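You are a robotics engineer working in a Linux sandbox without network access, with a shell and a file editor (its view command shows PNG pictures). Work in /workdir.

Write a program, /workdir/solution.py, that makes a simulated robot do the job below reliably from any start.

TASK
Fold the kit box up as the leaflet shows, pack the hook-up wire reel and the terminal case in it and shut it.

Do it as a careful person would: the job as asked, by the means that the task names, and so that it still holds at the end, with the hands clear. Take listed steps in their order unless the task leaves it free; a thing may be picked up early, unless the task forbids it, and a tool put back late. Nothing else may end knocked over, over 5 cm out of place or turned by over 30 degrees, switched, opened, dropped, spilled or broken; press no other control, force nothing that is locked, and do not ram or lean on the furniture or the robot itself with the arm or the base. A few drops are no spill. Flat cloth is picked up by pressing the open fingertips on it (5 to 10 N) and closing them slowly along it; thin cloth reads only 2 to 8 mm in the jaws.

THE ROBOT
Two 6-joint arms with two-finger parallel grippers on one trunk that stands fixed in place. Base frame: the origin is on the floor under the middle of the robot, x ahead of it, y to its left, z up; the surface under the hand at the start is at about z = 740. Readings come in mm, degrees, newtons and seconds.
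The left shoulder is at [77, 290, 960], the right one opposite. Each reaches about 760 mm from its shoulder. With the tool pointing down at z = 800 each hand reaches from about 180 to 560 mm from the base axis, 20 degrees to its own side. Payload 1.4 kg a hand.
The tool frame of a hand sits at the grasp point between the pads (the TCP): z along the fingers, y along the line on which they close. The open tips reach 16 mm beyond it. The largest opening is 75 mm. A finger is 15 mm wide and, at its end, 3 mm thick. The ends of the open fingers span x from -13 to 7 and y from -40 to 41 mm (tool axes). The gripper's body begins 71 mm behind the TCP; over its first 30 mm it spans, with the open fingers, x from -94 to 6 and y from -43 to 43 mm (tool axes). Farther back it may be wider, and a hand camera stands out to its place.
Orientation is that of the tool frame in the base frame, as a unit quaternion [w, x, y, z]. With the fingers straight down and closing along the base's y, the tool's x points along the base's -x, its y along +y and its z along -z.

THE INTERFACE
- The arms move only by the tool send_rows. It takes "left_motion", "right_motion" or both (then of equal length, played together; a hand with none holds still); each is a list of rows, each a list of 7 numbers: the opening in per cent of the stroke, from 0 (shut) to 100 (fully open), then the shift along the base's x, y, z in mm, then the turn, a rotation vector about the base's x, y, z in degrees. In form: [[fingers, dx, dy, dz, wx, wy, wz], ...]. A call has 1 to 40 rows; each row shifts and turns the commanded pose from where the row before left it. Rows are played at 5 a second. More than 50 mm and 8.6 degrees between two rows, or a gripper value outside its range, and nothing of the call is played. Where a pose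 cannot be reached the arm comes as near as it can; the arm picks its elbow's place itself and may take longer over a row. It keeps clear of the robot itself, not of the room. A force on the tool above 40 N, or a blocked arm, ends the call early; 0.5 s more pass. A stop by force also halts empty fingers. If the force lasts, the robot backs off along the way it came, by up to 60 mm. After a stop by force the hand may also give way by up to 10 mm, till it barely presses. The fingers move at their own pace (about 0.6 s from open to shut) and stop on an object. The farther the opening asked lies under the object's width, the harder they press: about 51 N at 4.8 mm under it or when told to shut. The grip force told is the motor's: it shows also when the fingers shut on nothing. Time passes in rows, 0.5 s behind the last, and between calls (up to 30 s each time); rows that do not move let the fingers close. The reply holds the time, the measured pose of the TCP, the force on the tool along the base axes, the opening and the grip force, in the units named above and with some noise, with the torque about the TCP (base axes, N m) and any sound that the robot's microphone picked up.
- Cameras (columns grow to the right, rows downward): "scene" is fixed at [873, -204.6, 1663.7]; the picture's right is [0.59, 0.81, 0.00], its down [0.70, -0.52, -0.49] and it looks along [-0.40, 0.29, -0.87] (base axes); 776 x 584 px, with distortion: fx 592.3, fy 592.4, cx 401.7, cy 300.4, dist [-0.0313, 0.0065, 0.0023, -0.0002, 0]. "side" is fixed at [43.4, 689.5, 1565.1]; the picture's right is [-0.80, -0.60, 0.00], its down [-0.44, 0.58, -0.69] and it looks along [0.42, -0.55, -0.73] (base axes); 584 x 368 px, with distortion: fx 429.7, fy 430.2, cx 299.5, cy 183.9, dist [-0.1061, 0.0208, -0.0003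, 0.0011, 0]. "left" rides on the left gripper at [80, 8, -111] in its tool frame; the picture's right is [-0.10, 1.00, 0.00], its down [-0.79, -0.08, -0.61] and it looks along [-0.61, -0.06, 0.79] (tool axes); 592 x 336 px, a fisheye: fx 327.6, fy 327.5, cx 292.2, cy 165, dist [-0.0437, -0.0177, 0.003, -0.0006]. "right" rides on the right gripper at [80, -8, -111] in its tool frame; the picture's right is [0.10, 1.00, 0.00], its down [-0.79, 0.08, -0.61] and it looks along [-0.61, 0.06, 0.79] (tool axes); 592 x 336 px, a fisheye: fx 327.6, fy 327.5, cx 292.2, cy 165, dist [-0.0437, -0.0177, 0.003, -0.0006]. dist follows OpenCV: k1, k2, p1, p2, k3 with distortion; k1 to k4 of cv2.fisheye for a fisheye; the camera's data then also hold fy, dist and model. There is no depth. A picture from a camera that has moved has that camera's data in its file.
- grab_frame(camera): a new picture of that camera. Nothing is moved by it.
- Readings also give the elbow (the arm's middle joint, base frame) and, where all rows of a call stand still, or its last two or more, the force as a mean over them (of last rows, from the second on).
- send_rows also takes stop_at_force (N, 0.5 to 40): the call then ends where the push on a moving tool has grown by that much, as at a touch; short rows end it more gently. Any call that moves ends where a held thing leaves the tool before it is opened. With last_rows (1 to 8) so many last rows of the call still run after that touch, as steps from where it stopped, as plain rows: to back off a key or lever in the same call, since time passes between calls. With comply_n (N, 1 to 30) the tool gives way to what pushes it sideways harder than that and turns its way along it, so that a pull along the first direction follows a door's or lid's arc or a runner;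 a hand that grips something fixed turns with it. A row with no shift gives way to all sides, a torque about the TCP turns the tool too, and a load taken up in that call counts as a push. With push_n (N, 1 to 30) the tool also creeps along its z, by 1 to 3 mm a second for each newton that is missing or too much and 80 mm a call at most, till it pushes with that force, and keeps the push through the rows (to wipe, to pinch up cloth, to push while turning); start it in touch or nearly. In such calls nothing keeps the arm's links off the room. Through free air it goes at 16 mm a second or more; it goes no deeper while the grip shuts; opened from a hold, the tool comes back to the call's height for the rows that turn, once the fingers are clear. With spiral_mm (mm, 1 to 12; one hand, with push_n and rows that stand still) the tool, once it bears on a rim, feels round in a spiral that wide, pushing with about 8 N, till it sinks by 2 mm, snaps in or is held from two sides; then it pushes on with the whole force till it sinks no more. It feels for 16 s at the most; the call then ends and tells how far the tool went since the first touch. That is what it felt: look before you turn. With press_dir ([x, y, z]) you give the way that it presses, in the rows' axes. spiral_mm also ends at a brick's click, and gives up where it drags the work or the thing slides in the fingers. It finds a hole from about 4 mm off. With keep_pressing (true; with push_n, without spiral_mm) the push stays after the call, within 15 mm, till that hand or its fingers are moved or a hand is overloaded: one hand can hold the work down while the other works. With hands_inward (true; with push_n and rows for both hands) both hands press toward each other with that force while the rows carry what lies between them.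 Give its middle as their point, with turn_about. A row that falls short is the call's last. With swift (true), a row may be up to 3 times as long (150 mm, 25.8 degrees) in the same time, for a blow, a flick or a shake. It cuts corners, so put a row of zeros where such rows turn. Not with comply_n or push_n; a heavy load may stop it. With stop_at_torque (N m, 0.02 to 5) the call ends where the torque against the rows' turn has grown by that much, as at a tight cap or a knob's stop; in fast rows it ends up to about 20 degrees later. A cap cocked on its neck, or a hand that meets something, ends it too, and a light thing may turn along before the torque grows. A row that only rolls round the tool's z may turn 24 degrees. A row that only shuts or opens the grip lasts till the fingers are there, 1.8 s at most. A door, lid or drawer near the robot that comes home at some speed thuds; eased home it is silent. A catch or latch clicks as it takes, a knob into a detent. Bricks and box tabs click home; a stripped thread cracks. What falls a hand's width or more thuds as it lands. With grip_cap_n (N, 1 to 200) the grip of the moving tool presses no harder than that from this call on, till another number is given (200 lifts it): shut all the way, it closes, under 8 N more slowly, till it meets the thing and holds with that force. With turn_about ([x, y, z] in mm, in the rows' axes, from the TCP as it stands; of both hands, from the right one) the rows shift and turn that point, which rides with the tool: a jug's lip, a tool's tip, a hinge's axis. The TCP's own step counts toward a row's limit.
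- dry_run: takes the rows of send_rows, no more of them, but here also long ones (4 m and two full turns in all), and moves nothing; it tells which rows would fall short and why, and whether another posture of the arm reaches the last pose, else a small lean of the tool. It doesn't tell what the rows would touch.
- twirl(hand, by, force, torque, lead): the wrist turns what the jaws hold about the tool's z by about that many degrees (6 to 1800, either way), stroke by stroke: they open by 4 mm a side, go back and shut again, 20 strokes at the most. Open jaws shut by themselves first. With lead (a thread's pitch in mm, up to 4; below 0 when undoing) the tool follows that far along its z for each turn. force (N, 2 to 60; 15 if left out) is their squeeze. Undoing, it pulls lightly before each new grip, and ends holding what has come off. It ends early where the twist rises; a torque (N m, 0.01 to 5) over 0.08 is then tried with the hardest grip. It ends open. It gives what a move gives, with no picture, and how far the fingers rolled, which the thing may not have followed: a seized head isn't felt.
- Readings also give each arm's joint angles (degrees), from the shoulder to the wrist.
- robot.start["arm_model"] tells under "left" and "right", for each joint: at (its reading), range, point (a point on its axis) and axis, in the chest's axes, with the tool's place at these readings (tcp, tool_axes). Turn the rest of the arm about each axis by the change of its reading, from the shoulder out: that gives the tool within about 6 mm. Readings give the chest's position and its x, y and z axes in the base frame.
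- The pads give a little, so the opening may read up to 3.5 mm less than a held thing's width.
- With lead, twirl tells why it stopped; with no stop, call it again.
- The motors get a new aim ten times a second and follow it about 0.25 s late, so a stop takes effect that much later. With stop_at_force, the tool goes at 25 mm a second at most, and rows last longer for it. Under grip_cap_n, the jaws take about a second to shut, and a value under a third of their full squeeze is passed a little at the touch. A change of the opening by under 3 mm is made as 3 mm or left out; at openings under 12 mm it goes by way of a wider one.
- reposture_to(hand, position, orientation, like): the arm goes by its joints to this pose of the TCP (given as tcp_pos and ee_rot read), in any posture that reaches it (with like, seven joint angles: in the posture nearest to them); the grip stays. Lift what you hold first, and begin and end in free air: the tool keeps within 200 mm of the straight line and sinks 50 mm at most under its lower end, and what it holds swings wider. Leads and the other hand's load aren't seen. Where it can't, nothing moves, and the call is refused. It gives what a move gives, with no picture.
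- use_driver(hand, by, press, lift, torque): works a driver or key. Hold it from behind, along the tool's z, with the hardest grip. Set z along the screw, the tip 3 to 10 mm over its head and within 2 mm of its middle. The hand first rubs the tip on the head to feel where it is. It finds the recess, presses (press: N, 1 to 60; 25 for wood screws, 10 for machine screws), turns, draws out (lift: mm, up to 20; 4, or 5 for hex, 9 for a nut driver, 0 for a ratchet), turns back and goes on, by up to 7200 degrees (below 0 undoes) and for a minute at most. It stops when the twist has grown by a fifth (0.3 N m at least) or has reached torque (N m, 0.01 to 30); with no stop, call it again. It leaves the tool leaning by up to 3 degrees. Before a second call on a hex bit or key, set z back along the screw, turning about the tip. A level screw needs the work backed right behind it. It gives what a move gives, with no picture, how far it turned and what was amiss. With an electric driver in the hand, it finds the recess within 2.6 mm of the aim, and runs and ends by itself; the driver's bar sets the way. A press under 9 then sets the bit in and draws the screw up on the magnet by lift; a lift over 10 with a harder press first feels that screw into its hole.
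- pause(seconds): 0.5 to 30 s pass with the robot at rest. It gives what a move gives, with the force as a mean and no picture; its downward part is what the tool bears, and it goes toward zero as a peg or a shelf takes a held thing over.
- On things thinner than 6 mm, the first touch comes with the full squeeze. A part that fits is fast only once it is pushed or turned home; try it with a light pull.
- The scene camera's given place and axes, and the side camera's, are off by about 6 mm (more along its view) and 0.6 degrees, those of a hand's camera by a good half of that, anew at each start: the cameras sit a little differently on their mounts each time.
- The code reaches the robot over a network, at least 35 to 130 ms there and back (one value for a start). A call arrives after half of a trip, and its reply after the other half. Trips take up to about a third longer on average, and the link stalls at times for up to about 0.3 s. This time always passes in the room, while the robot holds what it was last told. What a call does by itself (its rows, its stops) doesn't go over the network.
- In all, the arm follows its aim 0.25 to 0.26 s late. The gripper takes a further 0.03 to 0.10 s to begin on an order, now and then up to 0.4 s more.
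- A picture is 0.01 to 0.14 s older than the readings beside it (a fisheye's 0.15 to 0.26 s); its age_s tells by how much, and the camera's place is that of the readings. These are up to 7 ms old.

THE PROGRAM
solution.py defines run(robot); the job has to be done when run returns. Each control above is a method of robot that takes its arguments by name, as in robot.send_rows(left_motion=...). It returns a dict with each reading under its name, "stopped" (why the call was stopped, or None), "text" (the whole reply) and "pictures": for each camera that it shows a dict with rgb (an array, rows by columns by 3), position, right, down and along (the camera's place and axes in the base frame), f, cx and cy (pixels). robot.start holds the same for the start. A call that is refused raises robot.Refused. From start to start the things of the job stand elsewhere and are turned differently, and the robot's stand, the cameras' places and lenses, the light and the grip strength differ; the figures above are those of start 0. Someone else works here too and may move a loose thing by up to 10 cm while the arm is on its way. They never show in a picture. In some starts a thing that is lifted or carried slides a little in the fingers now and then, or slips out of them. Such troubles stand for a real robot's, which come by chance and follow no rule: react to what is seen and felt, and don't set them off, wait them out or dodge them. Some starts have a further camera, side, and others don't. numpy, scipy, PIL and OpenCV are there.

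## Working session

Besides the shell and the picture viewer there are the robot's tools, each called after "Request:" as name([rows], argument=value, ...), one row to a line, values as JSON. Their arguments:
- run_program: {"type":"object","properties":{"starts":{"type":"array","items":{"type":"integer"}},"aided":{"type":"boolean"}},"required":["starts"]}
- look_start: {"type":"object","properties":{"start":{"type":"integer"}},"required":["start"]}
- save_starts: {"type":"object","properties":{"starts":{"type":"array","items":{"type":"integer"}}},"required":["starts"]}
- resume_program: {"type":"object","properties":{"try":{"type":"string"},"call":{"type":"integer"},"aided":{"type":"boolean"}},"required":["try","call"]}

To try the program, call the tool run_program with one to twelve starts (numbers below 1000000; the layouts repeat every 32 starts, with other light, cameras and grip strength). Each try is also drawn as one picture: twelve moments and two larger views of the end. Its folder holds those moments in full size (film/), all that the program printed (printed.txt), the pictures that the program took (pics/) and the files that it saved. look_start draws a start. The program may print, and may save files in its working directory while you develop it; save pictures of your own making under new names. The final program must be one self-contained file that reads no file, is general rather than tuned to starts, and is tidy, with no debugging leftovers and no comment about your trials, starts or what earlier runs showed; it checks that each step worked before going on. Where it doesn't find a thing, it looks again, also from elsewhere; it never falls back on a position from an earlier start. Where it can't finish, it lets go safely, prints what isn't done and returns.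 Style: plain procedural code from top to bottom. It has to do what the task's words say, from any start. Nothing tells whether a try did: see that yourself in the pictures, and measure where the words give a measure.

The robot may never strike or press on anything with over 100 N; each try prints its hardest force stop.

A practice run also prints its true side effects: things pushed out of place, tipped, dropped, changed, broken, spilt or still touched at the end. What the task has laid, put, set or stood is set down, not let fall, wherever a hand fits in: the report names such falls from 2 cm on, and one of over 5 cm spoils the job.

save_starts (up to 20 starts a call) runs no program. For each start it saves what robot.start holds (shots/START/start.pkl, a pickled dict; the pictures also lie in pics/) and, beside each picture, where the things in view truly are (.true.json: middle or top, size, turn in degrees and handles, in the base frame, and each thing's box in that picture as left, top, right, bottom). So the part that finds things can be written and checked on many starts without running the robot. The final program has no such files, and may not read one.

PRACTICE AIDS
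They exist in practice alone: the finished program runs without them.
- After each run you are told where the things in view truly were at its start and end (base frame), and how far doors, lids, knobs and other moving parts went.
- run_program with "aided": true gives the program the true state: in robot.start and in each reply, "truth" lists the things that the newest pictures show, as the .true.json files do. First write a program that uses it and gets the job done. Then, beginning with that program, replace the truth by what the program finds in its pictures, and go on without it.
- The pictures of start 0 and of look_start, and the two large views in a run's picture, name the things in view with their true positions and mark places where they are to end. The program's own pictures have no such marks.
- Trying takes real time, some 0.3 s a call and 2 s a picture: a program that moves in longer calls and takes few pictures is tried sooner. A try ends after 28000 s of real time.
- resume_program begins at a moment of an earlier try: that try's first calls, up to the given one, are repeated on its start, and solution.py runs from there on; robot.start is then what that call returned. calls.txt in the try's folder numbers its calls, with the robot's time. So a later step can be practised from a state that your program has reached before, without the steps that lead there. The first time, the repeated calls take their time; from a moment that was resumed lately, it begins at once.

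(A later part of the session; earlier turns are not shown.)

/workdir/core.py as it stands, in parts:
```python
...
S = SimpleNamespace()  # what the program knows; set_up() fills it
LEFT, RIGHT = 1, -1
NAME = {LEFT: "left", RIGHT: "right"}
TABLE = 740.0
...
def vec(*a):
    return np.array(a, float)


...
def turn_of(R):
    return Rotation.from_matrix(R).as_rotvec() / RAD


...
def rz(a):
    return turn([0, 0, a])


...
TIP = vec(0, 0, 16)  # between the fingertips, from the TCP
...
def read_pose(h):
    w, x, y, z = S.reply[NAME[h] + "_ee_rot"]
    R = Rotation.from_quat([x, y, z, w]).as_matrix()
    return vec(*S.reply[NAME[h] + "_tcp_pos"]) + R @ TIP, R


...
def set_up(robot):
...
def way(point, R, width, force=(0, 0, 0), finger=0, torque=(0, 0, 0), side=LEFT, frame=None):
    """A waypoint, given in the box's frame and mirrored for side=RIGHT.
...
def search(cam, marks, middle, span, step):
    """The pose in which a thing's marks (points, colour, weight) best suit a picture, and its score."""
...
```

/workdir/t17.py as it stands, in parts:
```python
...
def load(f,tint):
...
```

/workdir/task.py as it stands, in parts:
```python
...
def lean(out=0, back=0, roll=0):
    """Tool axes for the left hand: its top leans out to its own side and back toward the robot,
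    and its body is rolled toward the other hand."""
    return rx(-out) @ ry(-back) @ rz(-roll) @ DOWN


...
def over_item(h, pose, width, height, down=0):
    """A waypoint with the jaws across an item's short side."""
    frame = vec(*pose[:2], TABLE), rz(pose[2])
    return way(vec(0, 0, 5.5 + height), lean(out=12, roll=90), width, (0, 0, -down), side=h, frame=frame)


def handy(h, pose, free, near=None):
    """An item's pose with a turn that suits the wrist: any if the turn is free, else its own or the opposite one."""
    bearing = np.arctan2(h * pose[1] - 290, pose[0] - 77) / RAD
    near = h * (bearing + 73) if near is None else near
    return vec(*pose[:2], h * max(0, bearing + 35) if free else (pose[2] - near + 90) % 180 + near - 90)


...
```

```bash
cd /workdir && grep -n "^def " core.py && sed -n '/^def way/,/^def look/p' core.py | head -330
```

```text
24:def check(holds, trouble):
31:def vec(*a):
35:def unit(a):
39:def turn(degrees):
43:def turn_of(R):
47:def rx(a):
51:def ry(a):
55:def rz(a):
59:def cos(a):
63:def sin(a):
67:def grid(*ranges):
81:def mirrored(outline):
85:def whole(half):
116:def edge_samples():
131:def half_planes(outline):
138:def creases_above(part):
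151:def panel_frames(angles):
172:def fold(part):
177:def expect(part, angle, spread):
185:def doubt_box(mm, degrees):
189:def box_frame(x=None):
203:def joint_frames(h, q):
214:def forward(h, q):
221:def inverse(h, p, R, q):
235:def read_pose(h):
241:def read_joints(h):
245:def true_pose(h, q, x=None):
252:def width_of(h):
256:def heard(reply):
262:def take_readings(h):
269:def set_up(robot):
290:def way(point, R, width, force=(0, 0, 0), finger=0, torque=(0, 0, 0), side=LEFT, frame=None):
305:def here(h):
311:def row_to(h, p, R, width, wrench):
330:def swivel(h, R):
336:def plan_rows(paths, speed, spin, ramp):
353:def move(paths, speed=25, spin=6, ramp=4, rest=0, carrying=False, **options):
382:def resync(h):
393:def lag(h):
400:def lens(cam, rays):
409:def picture(h):
427:def colour_maps(rgb):
438:def seen_at(cam, image, points):
447:def placed(points, poses):
453:def search(cam, marks, middle, span, step):
465:def mount_of(cam, x):
470:def camera_in_room(cam, x):
476:def camera_in_box(cam, x):
481:def find_fingertips(cam):
506:def covered(Rs, ts, eye, P, own):
519:def edges_in_view(cam, eye, axes, angles):
541:def seek_edges(cam, view, reach):
569:def fit_box(cam, reaches, wobble, pose):
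616:def box_marks():
622:def search_nearby(cam, middle):
627:def share_off_box(cam):
634:def outline_score(cam, x):
642:def reconsider(cam, names, shapes):
658:def look(h, reaches=NEAR, unsure=None, least=0.12):
def way(point, R, width, force=(0, 0, 0), finger=0, torque=(0, 0, 0), side=LEFT, frame=None):
    """A waypoint, given in the box's frame and mirrored for side=RIGHT.

    point is the middle between the fingertips, or the tip of finger +1 or -1; force acts there."""
    origin, B = frame or box_frame()
    M = np.diag([1.0, side, 1.0])
    lever = R @ vec(0, finger * width / 2, 0)
    torque = np.cross(lever / 1000, force) + torque
    return (origin + B @ M @ (point - lever), B @ M @ R @ M, width,
            np.r_[B @ M @ force, side * B @ M @ torque])


ROOM = (np.zeros(3), np.eye(3))


def here(h):
    """The waypoint that a hand was last sent to."""
    arm = S.arm[h]
    return (*true_pose(h, arm.q), arm.width, arm.wrench)


def row_to(h, p, R, width, wrench):
    """The row that aims the soft joints past a pose by their friction and by the load they are to bear."""
    arm, x = S.arm[h], S.x[ARM[h]:]
    before = arm.q + x[:6] - arm.slack
    q, miss = inverse(h, p - x[6:9], R, before)
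    if miss > 2 or np.any(q - x[:6] < arm.range[:, 0] - 3) or np.any(q - x[:6] > arm.range[:, 1] + 3):
        raise Setback(f"the {NAME[h]} hand can't reach {p.round()}")
    J = forward(h, q)[2]
    torque = J[:3].T @ wrench[:3] / RAD / 1000 + J[3:].T @ wrench[3:]
    arm.heading = np.clip(arm.heading + (q - before) / 0.1, -1, 1)
    arm.slack = FLEX * torque + BACKLASH * np.tanh((torque + 0.3 * arm.heading) / 0.1)
    arm.q, arm.width, arm.wrench = q - x[:6] + arm.slack, width, wrench
    p, R, _ = forward(h, arm.q + FRICTION * arm.heading + torque / STIFFNESS)
    shift = p - R @ TIP - (arm.sent[0] - arm.sent[1] @ TIP)
    row = np.r_[width / 0.75, shift, turn_of(R @ arm.sent[1].T)]
    arm.sent = p, R
    return row


def swivel(h, R):
    """The turn that takes a hand to an orientation: the long way round where the wrist would else wind up."""
    q, w = S.arm[h].q, turn_of(R @ here(h)[1].T)
    return w - 360 * unit(w) if abs(q[5] + w @ joint_frames(h, q)[3][5]) > 180 else w


def plan_rows(paths, speed, spin, ramp):
    """The rows of each hand, and for each row the number of the waypoint it heads for."""
    rows, legs_of = {h: [] for h in paths}, []
    for leg, goals in enumerate(zip(*paths.values())):
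        legs = {h: (here(h), goal, swivel(h, goal[1])) for h, goal in zip(paths, goals)}
        n = max(int(np.ceil(max(np.linalg.norm(b[0] - a[0]) / speed, np.linalg.norm(w) / spin,
                                np.linalg.norm(b[3][:3] - a[3][:3]) / ramp, 1e-3))) for a, b, w in legs.values())
        for t in np.arange(1, n + 1) / n:
            step = {h: row_to(h, a[0] + (b[0] - a[0]) * t, turn(w * t) @ a[1],
                              a[2] + (b[2] - a[2]) * t, a[3] + (b[3] - a[3]) * t) for h, (a, b, w) in legs.items()}
            parts = 1 + int(max(max(np.linalg.norm(r[1:4]) / 48, np.linalg.norm(r[4:]) / 8.3) for r in step.values()))
            legs_of += [leg] * parts
            for h, r in step.items():
                rows[h] += [[float(np.clip(r[0], 0, 100)), *(r[1:] / parts).tolist()]] * parts
    return rows, legs_of


def move(paths, speed=25, spin=6, ramp=4, rest=0, carrying=False, **options):
    """Moves one hand or both along waypoints; speed, spin and ramp are mm, degrees and N a row.

    Any stop is a setback, except that card may slide out of fingers that aren't carrying it."""
    before = {h: dict(vars(S.arm[h])) for h in paths}
    try:
        rows, legs_of = plan_rows(paths, speed, spin, ramp)
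    except Setback:
        for h in paths:
            vars(S.arm[h]).update(before[h])
        raise
    for h in paths:
        rows[h] += [rows[h][-1][:1] + [0.0] * 6] * rest
    for first in range(0, len(legs_of) + rest, 40):
        S.reply = heard(S.robot.send_rows(**{NAME[h] + "_motion": r[first:first + 40] for h, r in rows.items()}, **options))
        trouble = S.reply["stopped"] or ("a pose is out of reach" if "out of reach" in S.reply["text"] else None)
        if trouble:
            for h in NAME:
                take_readings(h)
                S.arm[h].adrift = True
            for h in paths:
                S.arm[h].width = rows[h][first][0] * 0.75
            row = re.search(r"stopped in row (\d+)", S.reply["text"])
            if carrying or "left the tool" not in trouble or not row:
                raise Setback(trouble)
            leg = legs_of[min(first + int(row[1]), len(legs_of)) - 1]
            return move({h: path[leg:] for h, path in paths.items()}, speed, spin, ramp, rest, **options)


def resync(h):
    """After a stop, in free air, makes the robot's commanded pose agree with ours again."""
    if S.arm[h].adrift:
        p, R = S.arm[h].sent
        with suppress(S.robot.Refused):
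            S.reply = heard(S.robot.reposture_to(hand=NAME[h], position=(p - R @ TIP).tolist(),
                                                 orientation=np.roll(Rotation.from_matrix(R).as_quat(), 1).tolist(),
                                                 like=S.reply[NAME[h] + "_joint angles"]))
            S.arm[h].adrift = False


def lag(h):
    """How far the fingertips are from where they are wanted, in the box's frame."""
    return box_frame()[1].T @ (true_pose(h, read_joints(h))[0] - here(h)[0])


# ---------------------------------------------------------------- seeing

def lens(cam, rays):
    """The pixels of rays, given in a fisheye camera's axes."""
    x, y, z = np.moveaxis(rays, -1, 0)
    r = np.hypot(x, y) + 1e-9
    theta = np.minimum(np.arctan2(r, z), 1.4)
    scale = theta * np.polyval([*cam["dist"][3::-1], 1], theta ** 2) / r
    return np.stack([cam["f"] * x * scale + cam["cx"], cam["fy"] * y * scale + cam["cy"]], -1)


def picture(h):
    """A new picture of a hand's camera, white-balanced on the blue table."""
    cam = dict(heard(S.robot.grab_frame(camera=NAME[h]))["pictures"][NAME[h]], hand=h, q=read_joints(h))
    p, R = read_pose(h)
    axes = Rotation.from_matrix(np.array([cam["right"], cam["down"], cam["along"]]).T).as_matrix()
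    cam["mount"] = R.T @ (cam["position"] - p), R.T @ axes
    cam["soft"] = cv2.GaussianBlur(cam["rgb"].astype(np.float32), (0, 0), 0.7)
    if h not in S.tint:
        colours = seen_at(cam, cam["soft"], grid((260, 700, 10), (-400, 400, 10), (TABLE, TABLE, 1))[None])[0]
        colours = colours[(colours.max(1) > 70) & (colours.max(1) < 250)]
        warm = colours[:, 0] / colours[:, 2]
        table = np.median(colours[warm <= np.percentile(warm, 35)], 0)
        S.tint[h] = np.float32(vec(0.8, 1, 1.11) * table[1] / table)
    cam["soft"] *= S.tint[h]
    cam.update(colour_maps(cam["soft"]))
    return cam


def colour_maps(rgb):
    """Where a picture shows the table, the card, something white and something red."""
    red, green, blue = np.moveaxis(rgb, -1, 0)
    warm = (red - blue) / (red + blue + 10)
    table = (warm < -0.08) & (green > 1.12 * red) & (green > 40)
    level = np.median(green[table]) if table.any() else 130
    maps = dict(table=table, card=(warm > 0.13) & (warm < 0.5) & (green > blue) & (green > 0.66 * red) & (red > 45),
                white=(warm > -0.08) & (warm < 0.13) & (green > 0.75 * level), red=(red > 1.55 * green) & (red > 60))
    return {name: cv2.GaussianBlur(np.float32(m), (0, 0), 1) for name, m in maps.items()}


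def seen_at(cam, image, points):
    """What an image holds at rows of points in the room; zero out of view."""
    eye, axes = camera_in_room(cam, S.x)
    rays = (points - eye) @ axes
    px = np.float32(lens(cam, rays))
    px[rays[..., 2] < 0.45 * np.linalg.norm(rays, axis=-1)] = -9
    return cv2.remap(image, px, None, cv2.INTER_LINEAR)


def placed(points, poses):
    """Points of a thing on the table, for each of its poses (x, y, turn)."""
    c, s, (u, v, z) = cos(poses[:, 2:]), sin(poses[:, 2:]), points.T
    return np.dstack([poses[:, :1] + c * u - s * v, poses[:, 1:2] + s * u + c * v, TABLE + z + 0 * c])


def search(cam, marks, middle, span, step):
    """The pose in which a thing's marks (points, colour, weight) best suit a picture, and its score."""
    span, step = vec(*span), vec(*step)
    for _ in range(3):
        poses = middle + grid(*zip(-span, span, step))
        score = np.concatenate([
            sum(weight * seen_at(cam, cam[colour], placed(points, some)).mean(1) for points, colour, weight in marks)
            for some in np.array_split(poses, len(poses) // 5000 + 1)])
        middle, span, step = poses[score.argmax()], step * (span > 0), step / 3
    return middle, score.max()


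def mount_of(cam, x):
    x = x[ARM[cam["hand"]]:]
    return cam["mount"][0] + x[9:12], turn(x[12:15]) @ cam["mount"][1]


def camera_in_room(cam, x):
    p, R = true_pose(cam["hand"], cam["q"], x)
    eye, axes = mount_of(cam, x)
    return p + R @ eye, R @ axes


def camera_in_box(cam, x):
    (origin, B), (eye, axes) = box_frame(x), camera_in_room(cam, x)
    return B.T @ (eye - origin), B.T @ axes


def find_fingertips(cam):
    """Corrects a camera's mount by the two open fingertips, if they stand out against the card."""
    def predict(x):
        eye, axes = mount_of(cam, x)
        return lens(cam, (np.array([APEX * [1, -1, 1], APEX]) - TIP - eye) @ axes).ravel()

    seen = []
    for px in predict(S.x).reshape(2, 2):
        x0, y0 = np.int32(px) - [35, 28]
        light = cv2.resize(cam["soft"][y0:y0 + 70, x0:x0 + 70].max(2), None, fx=4, fy=4)
        dark, bright = np.percentile(light[180:], 8), np.median(light[:100])
        _, labels, stats, _ = cv2.connectedComponentsWithStats(np.uint8(light < (dark + bright) / 2))
        if bright < 1.7 * dark or len(stats) < 2:
            return
        ys, xs = np.nonzero(labels == 1 + np.argmax(stats[1:, 4]))
        top = ys < ys.min() + 12
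        seen += [x0 + xs[top].mean() / 4 - 0.375, y0 + ys[top].mean() / 4 - 0.375]
    miss = seen - predict(S.x)
    H = np.array([predict(S.x + 0.1 * e) - predict(S.x) for e in np.eye(len(S.x))]).T / 0.1
    spread = H @ S.P @ H.T + 0.8 ** 2 * np.eye(4)
    if miss @ np.linalg.solve(spread, miss) < 25:
        gain = S.P @ H.T @ np.linalg.inv(spread)
        S.x, S.P = S.x + gain @ miss, S.P - gain @ H @ S.P


def covered(Rs, ts, eye, P, own):
    """Which points have another panel in front of them, and which have one behind them."""
    front, behind = np.zeros(len(P), bool), np.zeros(len(P), bool)
    for k, hull in enumerate(HULLS):
        e = Rs[k].T @ (eye - ts[k])
        D = (P - ts[k]) @ Rs[k] - e
        t = (np.sign(e[2]) * 1.5 - e[2]) / np.where(abs(D[:, 2]) < 1e-6, 1e-6, D[:, 2])
        hit = (((e[:2] + D[:, :2] * t[:, None]) @ hull[:, :2].T - hull[:, 2]).max(1) < 0.5) & (own != k) & (t > 0)
        front |= hit & (t < 0.99)
        behind |= hit & (t > 1.01)
    return front, behind


def edges_in_view(cam, eye, axes, angles):
    """The edge samples that a camera should show, with their pixels and outward normals."""
    Rs, ts = panel_frames(angles)
    R = Rs[OWNER]
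    face = np.sign(((eye - ts[OWNER]) * R[:, :, 2]).sum(1))
    local = np.c_[SAMPLES[:, 1:3], 1.5 * face]
    P = np.einsum("nij,nj->ni", R, local) + ts[OWNER]
    along = np.einsum("nij,nj->ni", R[:, :, :2], SAMPLES[:, 3:5])
    px = lens(cam, (P - eye) @ axes)
    d = lens(cam, (P + along - eye) @ axes) - px
    out = lens(cam, (P + np.cross(along, R[:, :, 2]) - eye) @ axes) - px
    normal = np.c_[d[:, 1], -d[:, 0]] / (np.linalg.norm(d, axis=1)[:, None] + 1e-9)
    normal *= np.sign((normal * out).sum(1))[:, None]
    sight = (eye - P) / np.linalg.norm(eye - P, axis=1)[:, None]
    front, behind = covered(Rs, ts, eye, P, OWNER)
    ok = ~front & np.all((px > 3) & (px < vec(*cam["rgb"].shape[1::-1]) - 4), axis=1)
    ok &= (abs((sight * R[:, :, 2]).sum(1)) > 0.15) & (((P - eye) @ axes)[:, 2] > 20)
    ok &= (OWNER != PARTS.index("lid")) | (angles[PARTS.index("lid flap")] > 45) & (face < 0)
    ok &= ~(behind & np.isin(OWNER, WINGS))
    return SimpleNamespace(owner=OWNER[ok], local=local[ok], px=px[ok], normal=normal[ok], on_card=behind[ok])


def seek_edges(cam, view, reach):
    """Searches along each normal for the card's edge; gives where it is and whether it was found."""
    steps = np.arange(-reach - 5, reach + 6)
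    X = np.float32(view.px[:, None] + view.normal[:, None] * steps[None, :, None])
    across = np.float32(view.normal[:, ::-1] * [1, -1])[:, None]
    red, green, blue = np.moveaxis(sum(
        cv2.remap(cam["soft"], X + across * j, None, cv2.INTER_LINEAR, borderMode=cv2.BORDER_REPLICATE)
        for j in (-1, 0, 1)) / 3, 2, 0)
    warm = (red - blue) / (red + blue + 10)
    card = (warm > 0.11) & (warm < 0.5) & (green > blue) & (green > 0.66 * red) & (red > 30)
    finger = (warm < 0.11) & (warm > -0.07) & (red + green + blue < 200)
    tone = red - 0.4 * blue

    def at(A, j):
        return A[:, 5 + j:len(steps) - 5 + j]

    drop = (at(tone, -1) - at(tone, 1)) / (at(tone, -3) + 15)
    drop = np.where(view.on_card[:, None], np.maximum(drop, -0.7 * drop), drop)
    shaded = (at(green, -3) < 0.7 * at(green, 3)) & ~at(card, 3)
    drop = np.where(shaded, (at(green, 1) - at(green, -1)) / at(green + 15, 3), drop)
    drop = drop * (at(card, -3) & ~(at(finger, 3) & at(finger, 5)))
    best = np.argmax(drop * np.exp(-0.5 * (steps[5:-5] / (0.9 * reach)) ** 2), 1)
    i, j = np.arange(len(best)), np.clip(best, 1, 2 * reach - 1)
    a, b, c = drop[i, j - 1], drop[i, j], drop[i, j + 1]
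    offset = j - reach + np.clip(0.5 * (a - c) / np.minimum(a - 2 * b + c, -1e-6), -1, 1)
    return view.px + view.normal * offset[:, None], (b > 0.12) & (best == j)


def fit_box(cam, reaches, wobble, pose):
    """Fits the box's edges in a picture, starting from a pose and searching within each of reaches (pixels) in turn.

    Gives the new state, its covariance, and how many edge samples match and how many should show."""
    n = len(S.x)
    prior = np.zeros((n + 6, n + 6))
    prior[:n, :n] = S.P
    prior[n:, n:] = np.diag(np.repeat([0.4, 0.08], 3) * wobble) ** 2
    weight0, x0 = np.linalg.inv(prior), np.r_[S.x, np.zeros(6)]

    def camera(x):
        eye, axes = camera_in_box(cam, x)
        return eye + x[n:n + 3], turn(x[n + 3:]) @ axes

    x, moves = x0.copy(), np.zeros((6, n + 6))
    x[BOX] = pose
    eye, axes = camera(x)
    for i in [*range(FOLD.start), *range(n, n + 6)]:
        e, a = camera(x + 0.01 * np.eye(n + 6)[i])
        moves[:, i] = np.r_[e - eye, turn_of(a @ axes.T)] / 0.01
    cam["fitted"] = eye, axes
    for reach in reaches:
        view = edges_in_view(cam, *camera(x), x[FOLD])
        if len(view.px) < 10:
            return S.x, S.P, 0, len(view.px)
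        seen, found = seek_edges(cam, view, reach)
        for _ in range(4):
            (eye, axes), (Rs, ts) = camera(x), panel_frames(x[FOLD])
            P = np.einsum("nij,nj->ni", Rs[view.owner], view.local) + ts[view.owner]
            px = lens(cam, (P - eye) @ axes)
            miss = ((seen - px) * view.normal).sum(1)
            G = np.stack([((lens(cam, (P + e - eye) @ axes) - px) * view.normal).sum(1) for e in np.eye(3) / 10], 1) * 10
            H = -np.c_[G, np.cross(P - eye, G) * RAD] @ moves
            pivots, hinges = np.einsum("kij,kj->ki", Rs, CREASE_AT) + ts, np.einsum("kij,kj->ki", Rs, CREASE_AXIS)
            H[:, FOLD] = (np.cross(P[:, None] - pivots, G[:, None]) * hinges).sum(2) * CARRIES[view.owner] * RAD
            w = found / (1 + (miss / (reach / 4)) ** 2) / (0.4 * reach) ** 2
            weight = weight0 + H.T @ (H * w[:, None])
            x = x + np.linalg.solve(weight, H.T @ (w * miss) + weight0 @ (x0 - x))
    cam["fitted"] = camera(x)
    return x[:n], np.linalg.inv(weight)[:n, :n], np.sum(found & (abs(miss) < 1.5)), len(view.px)


NEAR, WIDE = (12, 8, 5, 3, 3), (30, 20, 12, 8, 5, 3, 3)
FACES = np.array([[k, *p, 0] for k, hull in enumerate(HULLS) for p in grid((-160, 272, 18), (-117, 117, 18))
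                  if (hull[:, :2] @ p - hull[:, 2]).max() < -2])


def box_marks():
    (Rs, ts), owner = panel_frames(S.x[FOLD]), FACES[:, 0].astype(int)
    points = np.einsum("nij,nj->ni", Rs[owner], FACES[:, 1:]) + ts[owner]
    return [(points, "card", 1), (points, "table", -1)]
```

```bash
cd /workdir && sed -n 300,380p runs/085_start1026/calls.txt | cut -c1-200 | paste - - - ; ls runs/085_start1026/ runs/085_start1026/pics | tail -70 | paste - - - - ; cat mont.py; sed -n 1,125p dev.py; cat stub.py
```

```text
300 630.4 s send_rows	301 631.6 s send_rows	302 632.5 s reposture_to
303 634.9 s send_rows	304 638.8 s send_rows	305 639.6 s reposture_to
306 639.8 s grab_frame	307 640.6 s grab_frame	308 644.7 s send_rows
309 646.3 s send_rows	310 648.2 s send_rows	311 649.6 s send_rows
312 652.6 s send_rows	313 654.7 s send_rows	314 659.1 s send_rows
315 665.4 s send_rows	316 672.1 s pause	317 675.0 s send_rows
318 677.5 s send_rows	319 680.9 s send_rows	320 684.0 s send_rows
321 686.2 s send_rows	322 689.9 s pause	323 693.3 s send_rows
324 694.6 s send_rows	325 696.8 s send_rows	326 700.9 s send_rows
327 701.0 s grab_frame	328 702.1 s grab_frame	329 705.3 s send_rows
330 707.3 s send_rows	331 711.8 s send_rows	332 713.2 s send_rows
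333 717.2 s send_rows	334 720.3 s send_rows	335 722.5 s send_rows
336 727.6 s send_rows	337 734.2 s pause	338 737.9 s send_rows
339 741.5 s send_rows	340 742.7 s send_rows	341 745.2 s send_rows
342 747.5 s send_rows	343 751.1 s send_rows	344 751.3 s grab_frame
345 751.5 s grab_frame	346 754.0 s send_rows	347 754.2 s grab_frame
348 755.6 s send_rows	349 755.8 s grab_frame	350 757.0 s send_rows
351 757.1 s grab_frame	352 758.7 s send_rows	353 758.8 s grab_frame
354 759.7 s send_rows	355 760.5 s send_rows	356 761.3 s send_rows
357 763.2 s send_rows	358 765.6 s send_rows	359 766.5 s reposture_to
360 767.4 s reposture_to	361 769.2 s send_rows	362 771.9 s send_rows
363 772.0 s grab_frame	364 772.2 s grab_frame	365 774.3 s send_rows
366 774.4 s grab_frame	367 774.6 s grab_frame	368 776.0 s send_rows
369 776.2 s grab_frame	370 776.4 s grab_frame	371 778.5 s send_rows
372 778.6 s grab_frame	373 778.7 s grab_frame	374 781.6 s send_rows
375 781.7 s grab_frame	376 783.2 s send_rows	377 783.3 s grab_frame
378 784.2 s send_rows	379 785.0 s send_rows	380 785.9 s send_rows
421_right.json	421_right.png	423_right.json	423_right.png
425_right.json	425_right.png	435_left.json	435_left.png
436_right.json	436_right.png	438_left.json	438_left.png
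439_right.json	439_right.png	442_left.json	442_left.png
443_right.json	443_right.png	445_left.json	445_left.png
446_right.json	446_right.png	448_left.json	448_left.png
449_right.json	449_right.png	451_left.json	451_left.png
452_right.json	452_right.png	454_left.json	454_left.png
455_right.json	455_right.png	457_right.json	457_right.png
459_right.json	459_right.png	469_left.json	469_left.png
470_right.json	470_right.png	472_left.json	472_left.png
473_right.json	473_right.png	475_left.json	475_left.png
476_right.json	476_right.png	478_left.json	478_left.png
479_right.json	479_right.png	481_left.json	481_left.png
482_right.json	482_right.png	485_left.json	485_left.png
486_right.json	486_right.png	488_left.json	488_left.png
489_right.json	489_right.png	491_right.json	491_right.png
493_right.json	493_right.png		
"""python3 mont.py rundir x0 y0 w h scale cols name... : montage of a run's pictures by file stem"""
import sys,cv2,numpy as np
run=sys.argv[1]; x0,y0,w,h=map(int,sys.argv[2:6]); s=float(sys.argv[6]); cols=int(sys.argv[7])
ims=[]
for n in sys.argv[8:]:
    im=cv2.imread(f'/workdir/runs/{run}/pics/{n}.png'); im=cv2.copyMakeBorder(im,0,600,0,600,cv2.BORDER_CONSTANT)
    im=cv2.resize(im[y0:y0+h,x0:x0+w],None,fx=s,fy=s,interpolation=cv2.INTER_CUBIC); cv2.putText(im,n,(4,16),0,.5,(0,255,255),1); ims.append(im)
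while len(ims)%cols: ims.append(ims[0]*0)
cv2.imwrite('/workdir/v.png',np.vstack([np.hstack(ims[i:i+cols]) for i in range(0,len(ims),cols)]))
"""dev harness: logging, checkpoints, truth"""
import pickle,os,sys,time,traceback,copy
import numpy as np, cv2
import core
from core import *
np.set_printoptions(precision=1,suppress=True,linewidth=250)
D=SimpleNamespace(n=0,truth={},tn={},cams=[],t0=time.time())
def say(*a):
    with open('out.txt','a') as f: print(*a,file=f)
class Proxy:
    def __init__(s,r): s.r=r; s.start=r.start; s.Refused=r.Refused
    def __getattr__(s,k):
        f=getattr(s.r,k)
        def g(**kw):
            r=f(**kw); D.n+=1
            for t in r.get('truth',[]) if k=='grab_frame' else []: D.truth[t['name']]=t; D.tn[t['name']]=D.n
            if k=='grab_frame' and 'heard' in r['text']: say(f'[{D.n}] !! in grab_frame',re.findall('heard.*',r['text']))
            if k!='grab_frame':
                extra=[l[:260] for l in r['text'].split('\n') if not l.startswith(('time','left_','right_','chest','left joints','right joints','stops so far'))]
                if extra: say(f'[{D.n}] !!',extra)
            return r
        return g
def short(p): return ''.join(w[0] for w in p.split())
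def tangles(since=0):
    return {n[8:]:t['now'] for n,t in D.truth.items() if 'now' in t and D.tn[n]>=since}
def tbox():
    b=D.truth['kit box']; return np.array([*b['centre'][:2],b['yaw']+90])
def truth(*cams,tag=''):
    n0=D.n+1
    keep(core.heard(S.robot.grab_frame(camera='scene'))['pictures']['scene'],tag)
    b=D.truth.get('kit box',{})
    T={short(k):v for k,v in sorted(tangles(n0).items())}; T['box']=(*b.get('centre'),b.get('yaw',0)+90,b.get('tilt'))
    say(f'      T',' '.join(f'{k}={v}' for k,v in T.items() if np.abs(np.subtract(v,D.said.get(k,0))).max()>0.7)); D.said.update({k:v for k,v in T.items() if np.abs(np.subtract(v,D.said.get(k,0))).max()>0.7})
def keep(cam,tag):
    c={k:v for k,v in cam.items() if k not in('soft','rgb','table','card','white','red')}
    D.cams.append(dict(n=D.n,tag=tag,cam=c,x=S.x.copy(),P=S.P.copy(),slack={h:a.slack.copy() for h,a in S.arm.items()},ang=tangles(D.n),truth={k:v for k,v in D.truth.items() if D.tn[k]==D.n},reply={k:v for k,v in S.reply.items() if k not in('pictures','truth','text','arm_model')}))
def show(tag,*hs):
    o=f'[{D.n}] {tag}'; c,B=box_frame()
    for h in hs:
        p,R=true_pose(h,read_joints(h))
        o+=f' {NAME[h][0]}: tip{B.T@(p-c)} lag{lag(h)} F{B.T@np.array(S.reply[NAME[h]+"_contact_force"])} w{width_of(h)}'
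    say(o)
def use_truth(box=False):
    for p,a in tangles().items(): expect(p,a,0.5)
def checkpoint(name):
    st={k:v for k,v in vars(S).items() if k not in('robot','reply')}
    st['reply']={k:v for k,v in S.reply.items() if k not in('pictures','truth')}
    pickle.dump((D.n,st,D.truth,D.tn),open(f'ck_{name}.pkl','wb')); say(f'== checkpoint {name} call {D.n} t={S.reply["time"]} cpu={time.process_time():.0f}')
def job_names(job): return [f.__name__+''.join({1:'L',-1:'R'}.get(a,str(a)[-4:]) if i==0 else {1:'b',-1:'f'}.get(a,'') for i,a in enumerate(args)) for _,_,f,*args in job]
def run_steps(robot,job,resume=None,stop=None):
    import task
    robot=Proxy(robot); names=job_names(job); first=0
    if resume is None and robot.start['time']>1:
        import glob
        for f in sorted(glob.glob('/workdir/runs/0[6-9]*/ck_*.pkl')+glob.glob('/workdir/runs/1*/ck_*.pkl'),key=os.path.getmtime):
            n,st=pickle.load(open(f,'rb'))[:2]
            if abs(st['reply']['time']-robot.start['time'])<0.8 and max(np.abs(np.subtract(st['reply'][k],robot.start[k])).max() for k in('left_tcp_pos','right_tcp_pos'))<1: resume=(f.split('/')[-2],f.split('/')[-1][3:-4])
        say('resumed',resume)
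    if resume:
        run,name=resume[:2]; D.n,st,D.truth,D.tn=pickle.load(open(f'/workdir/runs/{run}/ck_{name}.pkl','rb')); vars(S).update(st); S.robot=robot
        for k,v in dict(clicks=0,aloft=0,again=0,unsure=None).items(): vars(S).setdefault(k,v)
        first=names.index(resume[2]) if len(resume)>2 else names.index(name)+1
    else:
        set_up(robot)
        for t in robot.start.get('truth',[]): D.truth[t['name']]=t; D.tn[t['name']]=0
    try:
        for name,step in list(zip(names,job))[first:]:
            task.attempt(*step); checkpoint(name)
            if name==stop: break
    except Exception as e:
        say("FAILED",repr(e),[f"{f.name}:{f.lineno}" for f in traceback.extract_tb(e.__traceback__)][1:])
        if isinstance(e,GiveUp):
            try: task.withdraw()
            except Setback as e: say('withdraw failed',e)
    D.said.clear(); truth('scene')
    pickle.dump((D.cams,S.arm),open('cams.pkl','wb'))
def draw(cam,eye,axes,angles,s=2):
    im=cv2.resize(cam['rgb'][...,::-1],None,fx=s,fy=s,interpolation=cv2.INTER_CUBIC)
    for p in edges_in_view(cam,eye,axes,angles).px: cv2.circle(im,tuple(np.int32((p+.5)*s*16-8)),18,(0,0,255),-1,shift=4)
    return im
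def hook(task):
    """logs every look; with D.fix the true crease angles replace the seen ones"""
    def lk(h,*a,**kw):
        x0,P0=S.x.copy(),S.P.copy()
        try: cam=core.look(h,*a,**kw)
        finally: keep(D.last,'look'); D.cams[-1].update(x0=x0,P0=P0)
        T=tangles(D.n); sd=np.sqrt(np.diag(S.P))[FOLD]
        o=' '.join(f'{short(p)}={fold(p):.0f}~{sd[k]:.0f}/{T.get(p,"?")}' for k,p in enumerate(PARTS) if sd[k]>0.6 or abs(fold(p)-T.get(p,fold(p)))>1 or np.sqrt(np.diag(P0))[FOLD][k]>2)
        say(f'[{D.n}]   look {NAME[h][0]} {cam["matched"]}/{cam["expected"]} off{share_off_box(cam):.2f} box',S.x[BOX],'err',S.x[BOX]-tbox() if D.tn.get('kit box')==D.n else '',o)
        if D.fix:
            for p,a in T.items():
                if abs(fold(p)-a)>1: expect(p,a,0.5)
        return cam
    def probe(tag): show(tag,*[h for h in NAME if S.arm[h].wrench[2]>-13 and true_pose(h,S.arm[h].q)[0][2]<920]); truth('scene',tag=tag)
    def pic(h):
        cam=core.picture(h); keep(cam,'pic'); say('      items',[(D.truth[k]['centre'],D.truth[k]['yaw']+90,D.truth[k]['tilt']) for k in (task.REEL,task.CASE) if D.tn.get(k)==D.n]); return cam
    def setback(e): say(f'[{D.n}] SETBACK',e,[f'{f.name}:{f.lineno}' for f in traceback.extract_tb(e.__traceback__)][1:]); truth('scene',tag='setback')
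    task.setback=setback; task.picture=pic; task.look=lk; task.probe=probe; task.note=lambda t,*h: show('  '+t,*h)
_picture=core.picture
def _pic(h):
    D.last=_picture(h); return D.last
core.picture=_pic
D.fix=False; D.strict=True; D.said={}
import sys; sys.path.insert(0,'/workdir')
from dev import *
import task
hook(task)
def run(robot):
    run_steps(robot,task.JOB)
```

```bash
cd /workdir && ls runs/085_start1026/pics | grep png | tr '\n' ' ' | cut -c1-3000; echo; sed -n 975,1060p task.py; sed -n 195,290p core.py
```

```text
000_left.png 000_right.png 000_scene.png 000_side.png 002_left.png 003_right.png 005_left.png 006_right.png 009_left.png 010_right.png 011_left.png 013_right.png 015_left.png 018_left.png 020_left.png 023_left.png 025_right.png 028_right.png 030_right.png 033_right.png 036_left.png 037_right.png 040_left.png 041_right.png 043_left.png 044_right.png 047_right.png 049_right.png 051_right.png 062_right.png 069_left.png 070_right.png 075_left.png 076_right.png 081_left.png 082_right.png 087_left.png 088_right.png 093_left.png 094_right.png 099_left.png 100_right.png 104_left.png 105_right.png 110_left.png 111_right.png 117_left.png 128_left.png 134_left.png 146_left.png 153_right.png 164_right.png 170_right.png 181_right.png 197_right.png 212_left.png 216_right.png 222_right.png 235_right.png 250_left.png 254_right.png 262_right.png 290_right.png 296_left.png 297_right.png 301_left.png 314_left.png 324_left.png 325_right.png 350_right.png 351_left.png 373_left.png 374_right.png 391_left.png 392_right.png 394_right.png 396_right.png 398_right.png 401_right.png 411_left.png 412_right.png 414_left.png 415_right.png 417_left.png 418_right.png 420_left.png 421_right.png 423_right.png 425_right.png 435_left.png 436_right.png 438_left.png 439_right.png 442_left.png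 443_right.png 445_left.png 446_right.png 448_left.png 449_right.png 451_left.png 452_right.png 454_left.png 455_right.png 457_right.png 459_right.png 469_left.png 470_right.png 472_left.png 473_right.png 475_left.png 476_right.png 478_left.png 479_right.png 481_left.png 482_right.png 485_left.png 486_right.png 488_left.png 489_right.png 491_right.png 493_right.png 

    tuck_flap()
    view_box(S.unsure)
    check(is_shut(), "the lid doesn't stay shut")


def finish():
    move({h: [park(h)] for h in NAME}, spin=8)
    probe("end")


# ---------------------------------------------------------------- the job

# what a step is for, how often it may be tried, the step and its arguments
JOB = [
    ("find the blank", 3, find_blank),
    ("measure the arms against the blank", 3, survey),
    ("find the reel and the case", 2, map_table),
    ("set the reel aside", 4, clear_item, REEL),
    ("set the case aside", 4, clear_item, CASE),
    ("slide the blank into reach", 3, centre_blank),
    ("fold up the left side", 4, fold_side, LEFT),
    ("fold up the right side", 4, fold_side, RIGHT),
    ("fold in the right back ear", 3, fold_ear, RIGHT, BACK_END),
    ("fold in the left back ear", 3, fold_ear, LEFT, BACK_END),
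    ("fold in the right front ear", 3, fold_ear, RIGHT, FRONT_END),
    ("fold in the left front ear", 3, fold_ear, LEFT, FRONT_END),
    ("start the front wall's fold", 3, tip_tray),
    ("roll the front wall over the ears and lock it", 4, lock_front),
    ("raise the back wall and the lid", 3, crease_lid),
    ("fold in the lid's left wing", 3, fold_wing, LEFT),
    ("fold in the lid's right wing", 3, fold_wing, RIGHT),
    ("fold in the lid's flap", 3, fold_flap),
    ("pack the reel", 4, pack, REEL, CASE),
    ("pack the case", 4, pack, CASE, REEL),
    ("shut the lid", 3, shut_lid),
    ("take the hands clear", 1, finish),
]


def attempt(what, tries, step, *args):
    """Carries out a step; after a setback it lets go, looks afresh and tries again."""
    S.unsure = None
    for S.again in range(tries):
        try:
            if S.again:
                withdraw()
                S.P[FOLD, FOLD] += np.diag((S.x[FOLD] > 5) * (1 if S.clicks else 4) ** 2)
                if S.again > 1:
                    seek_box()
                view_box(S.unsure)
            return step(*args)
        except Setback as trouble:
            print(f"Setback in trying to {what}: {trouble}.")
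            setback(trouble)
    raise GiveUp("a step went wrong too often")


def run(robot):
    set_up(robot)
    for done, step in enumerate(JOB):
        try:
            attempt(*step)
        except (GiveUp, robot.Refused) as trouble:
            with suppress(Setback, robot.Refused):
                withdraw()
            print(f"Stopped: {trouble}. Not done: {'; '.join(what for what, *_ in JOB[done:])}.")
            return
    print("The box is folded, packed and shut.")


# dev hooks
def setback(trouble):
    pass


def probe(tag):
    pass


def note(*a):
    pass

JOINTS = [0, 1, 3, 4, 5, 6]  # the readings of the six joints that move
STIFFNESS = vec(70, 70, 70, 10, 11, 10) * RAD  # N m a degree
FLEX = vec(0.15, 0.05, 0.02, 0.75, 0, 0)  # degrees a N m that the motors don't read
FRICTION = vec(0.25, 0.85, 0.5, 0.42, 0.41, 0.45)  # degrees by which a joint trails
BACKLASH = vec(0.17, 0, 0, 0, 0, 0)  # degrees


def joint_frames(h, q):
    """TCP, tool axes, and each joint's point and axis, for joint angles in degrees."""
    arm = S.arm[h]
    R, t, points, axes = np.eye(3), np.zeros(3), [], []
    for point, axis, Q in zip(arm.points, arm.axes, turn(arm.axes * (q - arm.at)[:, None])):
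        points.append(R @ point + t)
        axes.append(R @ axis)
        t, R = t + R @ (point - Q @ point), R @ Q
    return R @ arm.tcp + t, R @ arm.tool, np.array(points), np.array(axes)


def forward(h, q):
    """Pose of the point between the fingertips, and its Jacobian (mm and degrees by degrees)."""
    p, R, points, axes = joint_frames(h, q)
    p = p + R @ TIP
    return p, R, np.vstack([np.cross(axes, p - points).T * RAD, axes.T])


def inverse(h, p, R, q):
    """Joint angles near q for a pose of the fingertips, and how far they miss it."""
    scale = vec(1, 1, 1, 5, 5, 5)
    for _ in range(30):
        p0, R0, J = forward(h, q)
        miss = np.r_[p - p0, turn_of(R @ R0.T)] * scale
        if np.abs(miss).max() < 0.005:
            break
        J = J * scale[:, None]
        step = np.linalg.solve(J.T @ J + 0.002 * np.eye(6), J.T @ miss)
        q = q + step * min(1, 20 / np.abs(step).max())
    return q, np.linalg.norm(miss)


def read_pose(h):
    w, x, y, z = S.reply[NAME[h] + "_ee_rot"]
    R = Rotation.from_quat([x, y, z, w]).as_matrix()
    return vec(*S.reply[NAME[h] + "_tcp_pos"]) + R @ TIP, R


def read_joints(h):
    return inverse(h, *read_pose(h), vec(*S.reply[NAME[h] + "_joint angles"])[JOINTS])[0]


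def true_pose(h, q, x=None):
    """Where the fingertips really are when the motors read q."""
    x = (S.x if x is None else x)[ARM[h]:]
    p, R, _ = forward(h, q + x[:6] - S.arm[h].slack)
    return p + x[6:9], R


def width_of(h):
    return S.reply[NAME[h] + "_gripper_width"]


def heard(reply):
    """Counts the clicks that a reply tells of, and passes it on."""
    S.clicks += "".join(re.findall("heard:.*", reply["text"])).count("click")
    return reply


def take_readings(h):
    """Makes the measured pose the wanted one, as the robot does after a stop."""
    arm = S.arm[h]
    arm.q, arm.sent = read_joints(h), read_pose(h)
    arm.wrench, arm.slack = np.zeros(6), np.zeros(6)


def set_up(robot):
    S.robot, S.reply, S.arm, S.tint = robot, robot.start, {}, {}
    S.item = {}  # where the reel and the case lie
    S.clicks = 0  # tabs heard going home
    S.aloft = 0  # how far above its support a held thing is
    S.again = 0  # setbacks in the present step
    S.unsure = None  # creases that a setback may have left at other angles, and those angles
    S.x = np.zeros(FOLD.stop)
    S.P = np.diag(np.r_[ARM_SPREAD, ARM_SPREAD, 10, 10, 3, np.full(len(PARTS), 0.01)] ** 2)
    chest = vec(*robot.start["chest position"])
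    for h, name in NAME.items():
        model = robot.start["arm_model"][name]
        axes = np.array(model["axis"])[JOINTS]
        S.arm[h] = SimpleNamespace(
            at=vec(*model["at"])[JOINTS], range=np.array(model["range"])[JOINTS],
            points=np.array(model["point"])[JOINTS] + chest, axes=axes / np.linalg.norm(axes, axis=1)[:, None],
            tcp=vec(*model["tcp"]) + chest, tool=Rotation.from_matrix(np.array(model["tool_axes"]).T).as_matrix(),
            width=min(75.0, width_of(h)), heading=np.zeros(6), looked_from=np.zeros(6), adrift=False)
        take_readings(h)


def way(point, R, width, force=(0, 0, 0), finger=0, torque=(0, 0, 0), side=LEFT, frame=None):
```

```bash
cd /workdir && python3 mont.py 085_start1026 0 0 592 336 0.7 3 047_right 062_right 070_right 394_right 396_right 398_right 401_right 412_right 425_right
```

```text
(no output)
```

View /workdir/v.png

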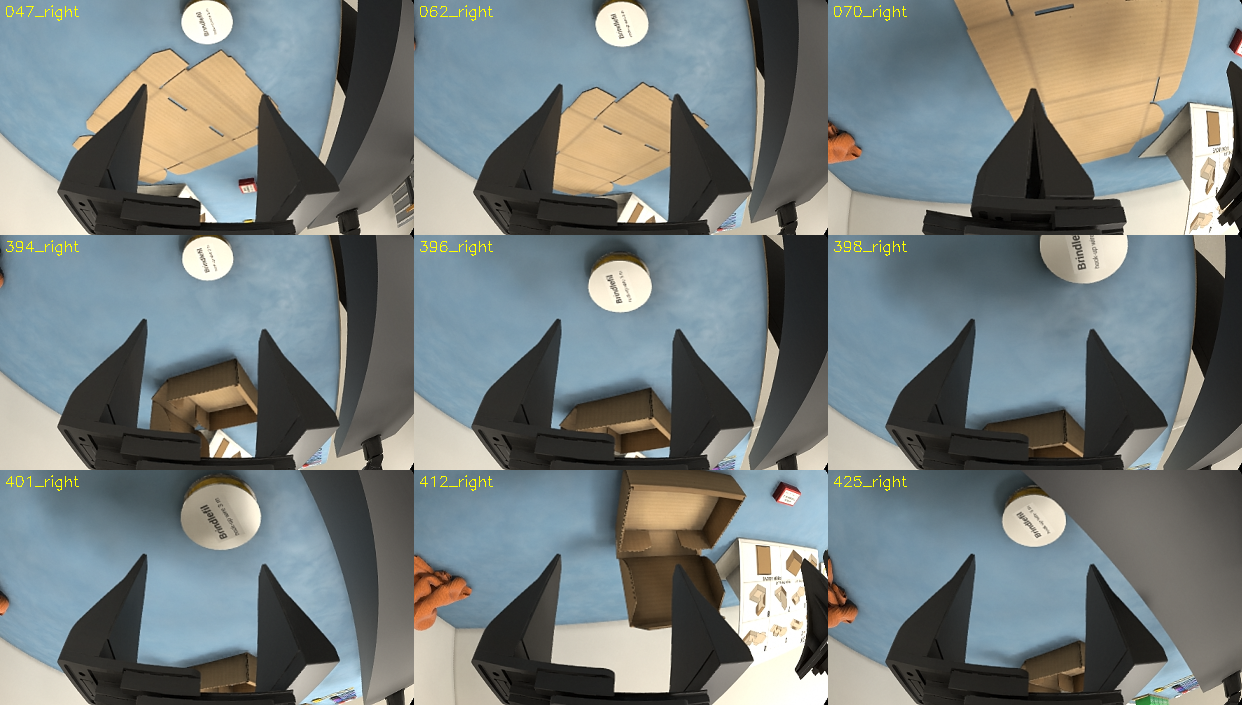

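```bash
cd /workdir && cat > solution.py <<'EOF'
import sys; sys.path.insert(0,'/workdir')
from core import *
import task
from task import lean, over_item, handy
def dry(h, goal):
    p, R = goal[0], goal[1]
    p0, R0 = read_pose(h)
    row = [100.0, *((p - R @ TIP) - (p0 - R0 @ TIP)).tolist(), *turn_of(R @ R0.T).tolist()]
    return S.robot.dry_run(**{NAME[h] + "_motion": [row]})["text"]
def run(robot):
    import pickle
    st = pickle.load(open('/workdir/shots/2/start.pkl','rb')) if 'arm_model' not in robot.start else None
    if st: robot.start['arm_model']=st['arm_model']
    set_up(robot)
    h = RIGHT
    print(S.reply['right_tcp_pos'], S.reply['right_joint angles'], S.arm[h].range)
    pose = handy(h, vec(219, -325, 0), True)
    print(pose)
    for z in (120, 65, 30, 0):
        print(z, dry(h, over_item(h, pose, 75, z))[:600])
EOF
ls shots | head -40 | tr '\n' ' '
```

```text
0 1 10 11 12 13 14 15 16 17 18 19 2 20 21 22 23 24 25 26 27 28 29 3 30 31 4 5 6 7 8 9 
```

Request:
resume_program(try="085_start1026", call=351, aided=true)

```text
start 1026: the program ran to its end; ended at 758 s after 4 calls; force stops 0; side effects: none; picture: runs/086_start1026/film.png
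truly, at the start (base frame, mm): kit box middle [427.0, -41.0, 741.0], turned -64.0 degrees; hook-up wire reel middle [312.0, -229.0, 749.0], turned -89.0 degrees; kit box inside top [428.0, -41.0, 743.0], turned -64.0 degrees; terminal case middle [331.0, 216.0, 749.0], turned -89.0 degrees; kit box right front ear middle [389.0, -176.0, 741.0], turned to -0.0 degrees (shut 90.0, open 0.0); kit box wall top middle [320.0, -92.0, 741.0], turned to -0.0 degrees (shut 90.0, open 0.0); kit box inner wall middle [296.0, -104.0, 741.0], turned to 0.0 degrees (shut 90.0, open 0.0); kit box front wall middle [345.0, -81.0, 741.0], turned to -0.0 degrees (shut 90.0, open 0.0); kit box right side middle [472.0, -137.0, 741.0], turned to -0.0 degrees (shut 90.0, open 0.0); kit box left front ear middle [298.0, 14.0, 741.0], turned to -0.0 degrees (shut 90.0, open 0.0); kit box left side middle [381.0, 54.0, 741.0], turned to -0.0 degrees (shut 90.0, open 0.0); kit box right back ear middle [554.0, -98.0, 741.0], turned to 0.0 degrees (shut 90.0, open 0.0); kit box back wall middle [509.0, -2.0, 741.0], turned to -0.0 degrees (shut 90.0, open 0.0); kit box left back ear middle [463.0, 93.0, 741.0], turned to 0.0 degrees (shut 90.0, open 0.0); kit box right lid wing middle [629.0, -50.0, 741.0], turned to 0.0 degrees (shut 90.0, open 0.0); kit box lid middle [586.0, 35.0, 741.0], turned to -0.0 degrees (shut 90.0, open 0.0)
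truly, at the end (base frame, mm): kit box middle [398.0, -10.0, 741.0], turned -90.0 degrees; hook-up wire reel middle [219.0, -325.0, 749.0], turned -100.0 degrees; kit box inside top [400.0, -10.0, 743.0], turned -90.0 degrees; terminal case middle [331.0, 216.0, 749.0], turned -89.0 degrees; kit box right side middle [399.0, -91.0, 766.0], turned to 89.1 degrees (shut 90.0, open 0.0); kit box right front ear middle [335.0, -63.0, 766.0], turned to 89.6 degrees (shut 90.0, open 0.0); kit box wall top middle [334.0, -10.0, 790.0], turned to 89.1 degrees (shut 90.0, open 0.0); kit box front wall middle [331.0, -10.0, 766.0], turned to 89.4 degrees (shut 90.0, open 0.0); kit box inner wall middle [338.0, -10.0, 766.0], turned to 90.0 degrees (shut 90.0, open 0.0); kit box right lid wing middle [479.0, -84.0, 840.0], turned to 97.2 degrees (shut 90.0, open 0.0); kit box right back ear middle [463.0, -64.0, 766.0], turned to 86.6 degrees (shut 90.0, open 0.0); kit box left side middle [397.0, 72.0, 766.0], turned to 89.1 degrees (shut 90.0, open 0.0); kit box left front ear middle [334.0, 43.0, 766.0], turned to 89.6 degrees (shut 90.0, open 0.0); kit box left lid wing middle [478.0, 66.0, 840.0], turned to 96.9 degrees (shut 90.0, open 0.0); kit box back wall middle [481.0, -9.0, 759.0], turned to 45.7 degrees (shut 90.0, open 0.0); kit box leaflet middle [589.0, 378.0, 873.0], turned -93.0 degrees
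truly, parts that move: kit box right front ear turns from 90 (shut) to 0 (open) degrees: -0 at the start, -19.5 to 150 on the way, 89.6 at the end; kit box wall top turns from 90 (shut) to 0 (open) degrees: -0 at the start, -0 to 98.3 on the way, 89.1 at the end; kit box inner wall turns from 90 (shut) to 0 (open) degrees: 0 at the start, 0 to 101.4 on the way, 90 at the end; kit box front wall turns from 90 (shut) to 0 (open) degrees: -0 at the start, -0 to 91.1 on the way, 89.4 at the end; kit box right side turns from 90 (shut) to 0 (open) degrees: -0 at the start, -0 to 143.2 on the way, 89.1 at the end; kit box left front ear turns from 90 (shut) to 0 (open) degrees: -0 at the start, -20 to 151.5 on the way, 89.6 at the end; kit box left side turns from 90 (shut) to 0 (open) degrees: -0 at the start, -0 to 143.3 on the way, 89.1 at the end; kit box right back ear turns from 90 (shut) to 0 (open) degrees: 0 at the start, -19.4 to 148.8 on the way, 86.6 at the end
[287.7, -281.4, 787.8] [6.9, 9.6, 0.0, 142.1, 23.2, 81.1, -52.4] [[-148.  173.]
 [ -88.  118.]
 [   2.  175.]
 [ -88.   88.]
 [   2.  178.]
 [-118.  118.]]
[ 219.         -325.          -48.84620841]
120 every row is in reach
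65 every row is in reach
30 right hand would fall short: row 1 (row 1: the arm would meet the robot's body; short by 7.0 mm and 2.0 degrees; no clear posture reaches the last pose from here; it does with the tool turned by [-10.0, 11.0, 0.0] degrees about the base axes)
0 right hand would fall short: row 1 (row 1: the arm would meet the robot's body; short by 30.0 mm and 6.0 degrees; no clear posture reaches the last pose from here; it does with the tool turned by [-10.0, 11.0, 0.0] degrees about the base axes)
```

```bash
cd /workdir && cat > solution.py <<'EOF'
import sys; sys.path.insert(0,'/workdir')
from core import *
import task
from task import lean, over_item, handy
def dry(h, goal):
    p, R = goal[0], goal[1]
    p0, R0 = read_pose(h)
    row = [100.0, *((p - R @ TIP) - (p0 - R0 @ TIP)).tolist(), *turn_of(R @ R0.T).tolist()]
    t = S.robot.dry_run(**{NAME[h] + "_motion": [row]})["text"]
    if 'every row' in t: return '   ok'
    m = re.search(r'short by ([\d.]+) mm', t)
    return ('B' if 'body' in t else 'J' if 'joint' in t else '?').rjust(2) + (f'{float(m[1]):3.0f}' if m else ' ??')
def run(robot):
    import pickle
    st = pickle.load(open('/workdir/shots/2/start.pkl','rb')) if 'arm_model' not in robot.start else None
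    if st: robot.start['arm_model']=st['arm_model']
    set_up(robot)
    h = RIGHT
    with open('out.txt','w') as f:
      for y in (-290,-200,-120):
        for x in (190, 210, 235, 260):
            o=f'x{x} y{y}: '
            for t in (-30, 0, 30, 60, 90, 120):
                o+=f' |t{t}'
                for out in (12, 0, -15):
                    g=way(vec(0,0,5.5), lean(out=out, roll=90), 75, side=h, frame=(vec(x,y,TABLE), rz(h*t)))
                    o+=dry(h,g)
            print(o,file=f)
EOF
```

```text
(no output)
```

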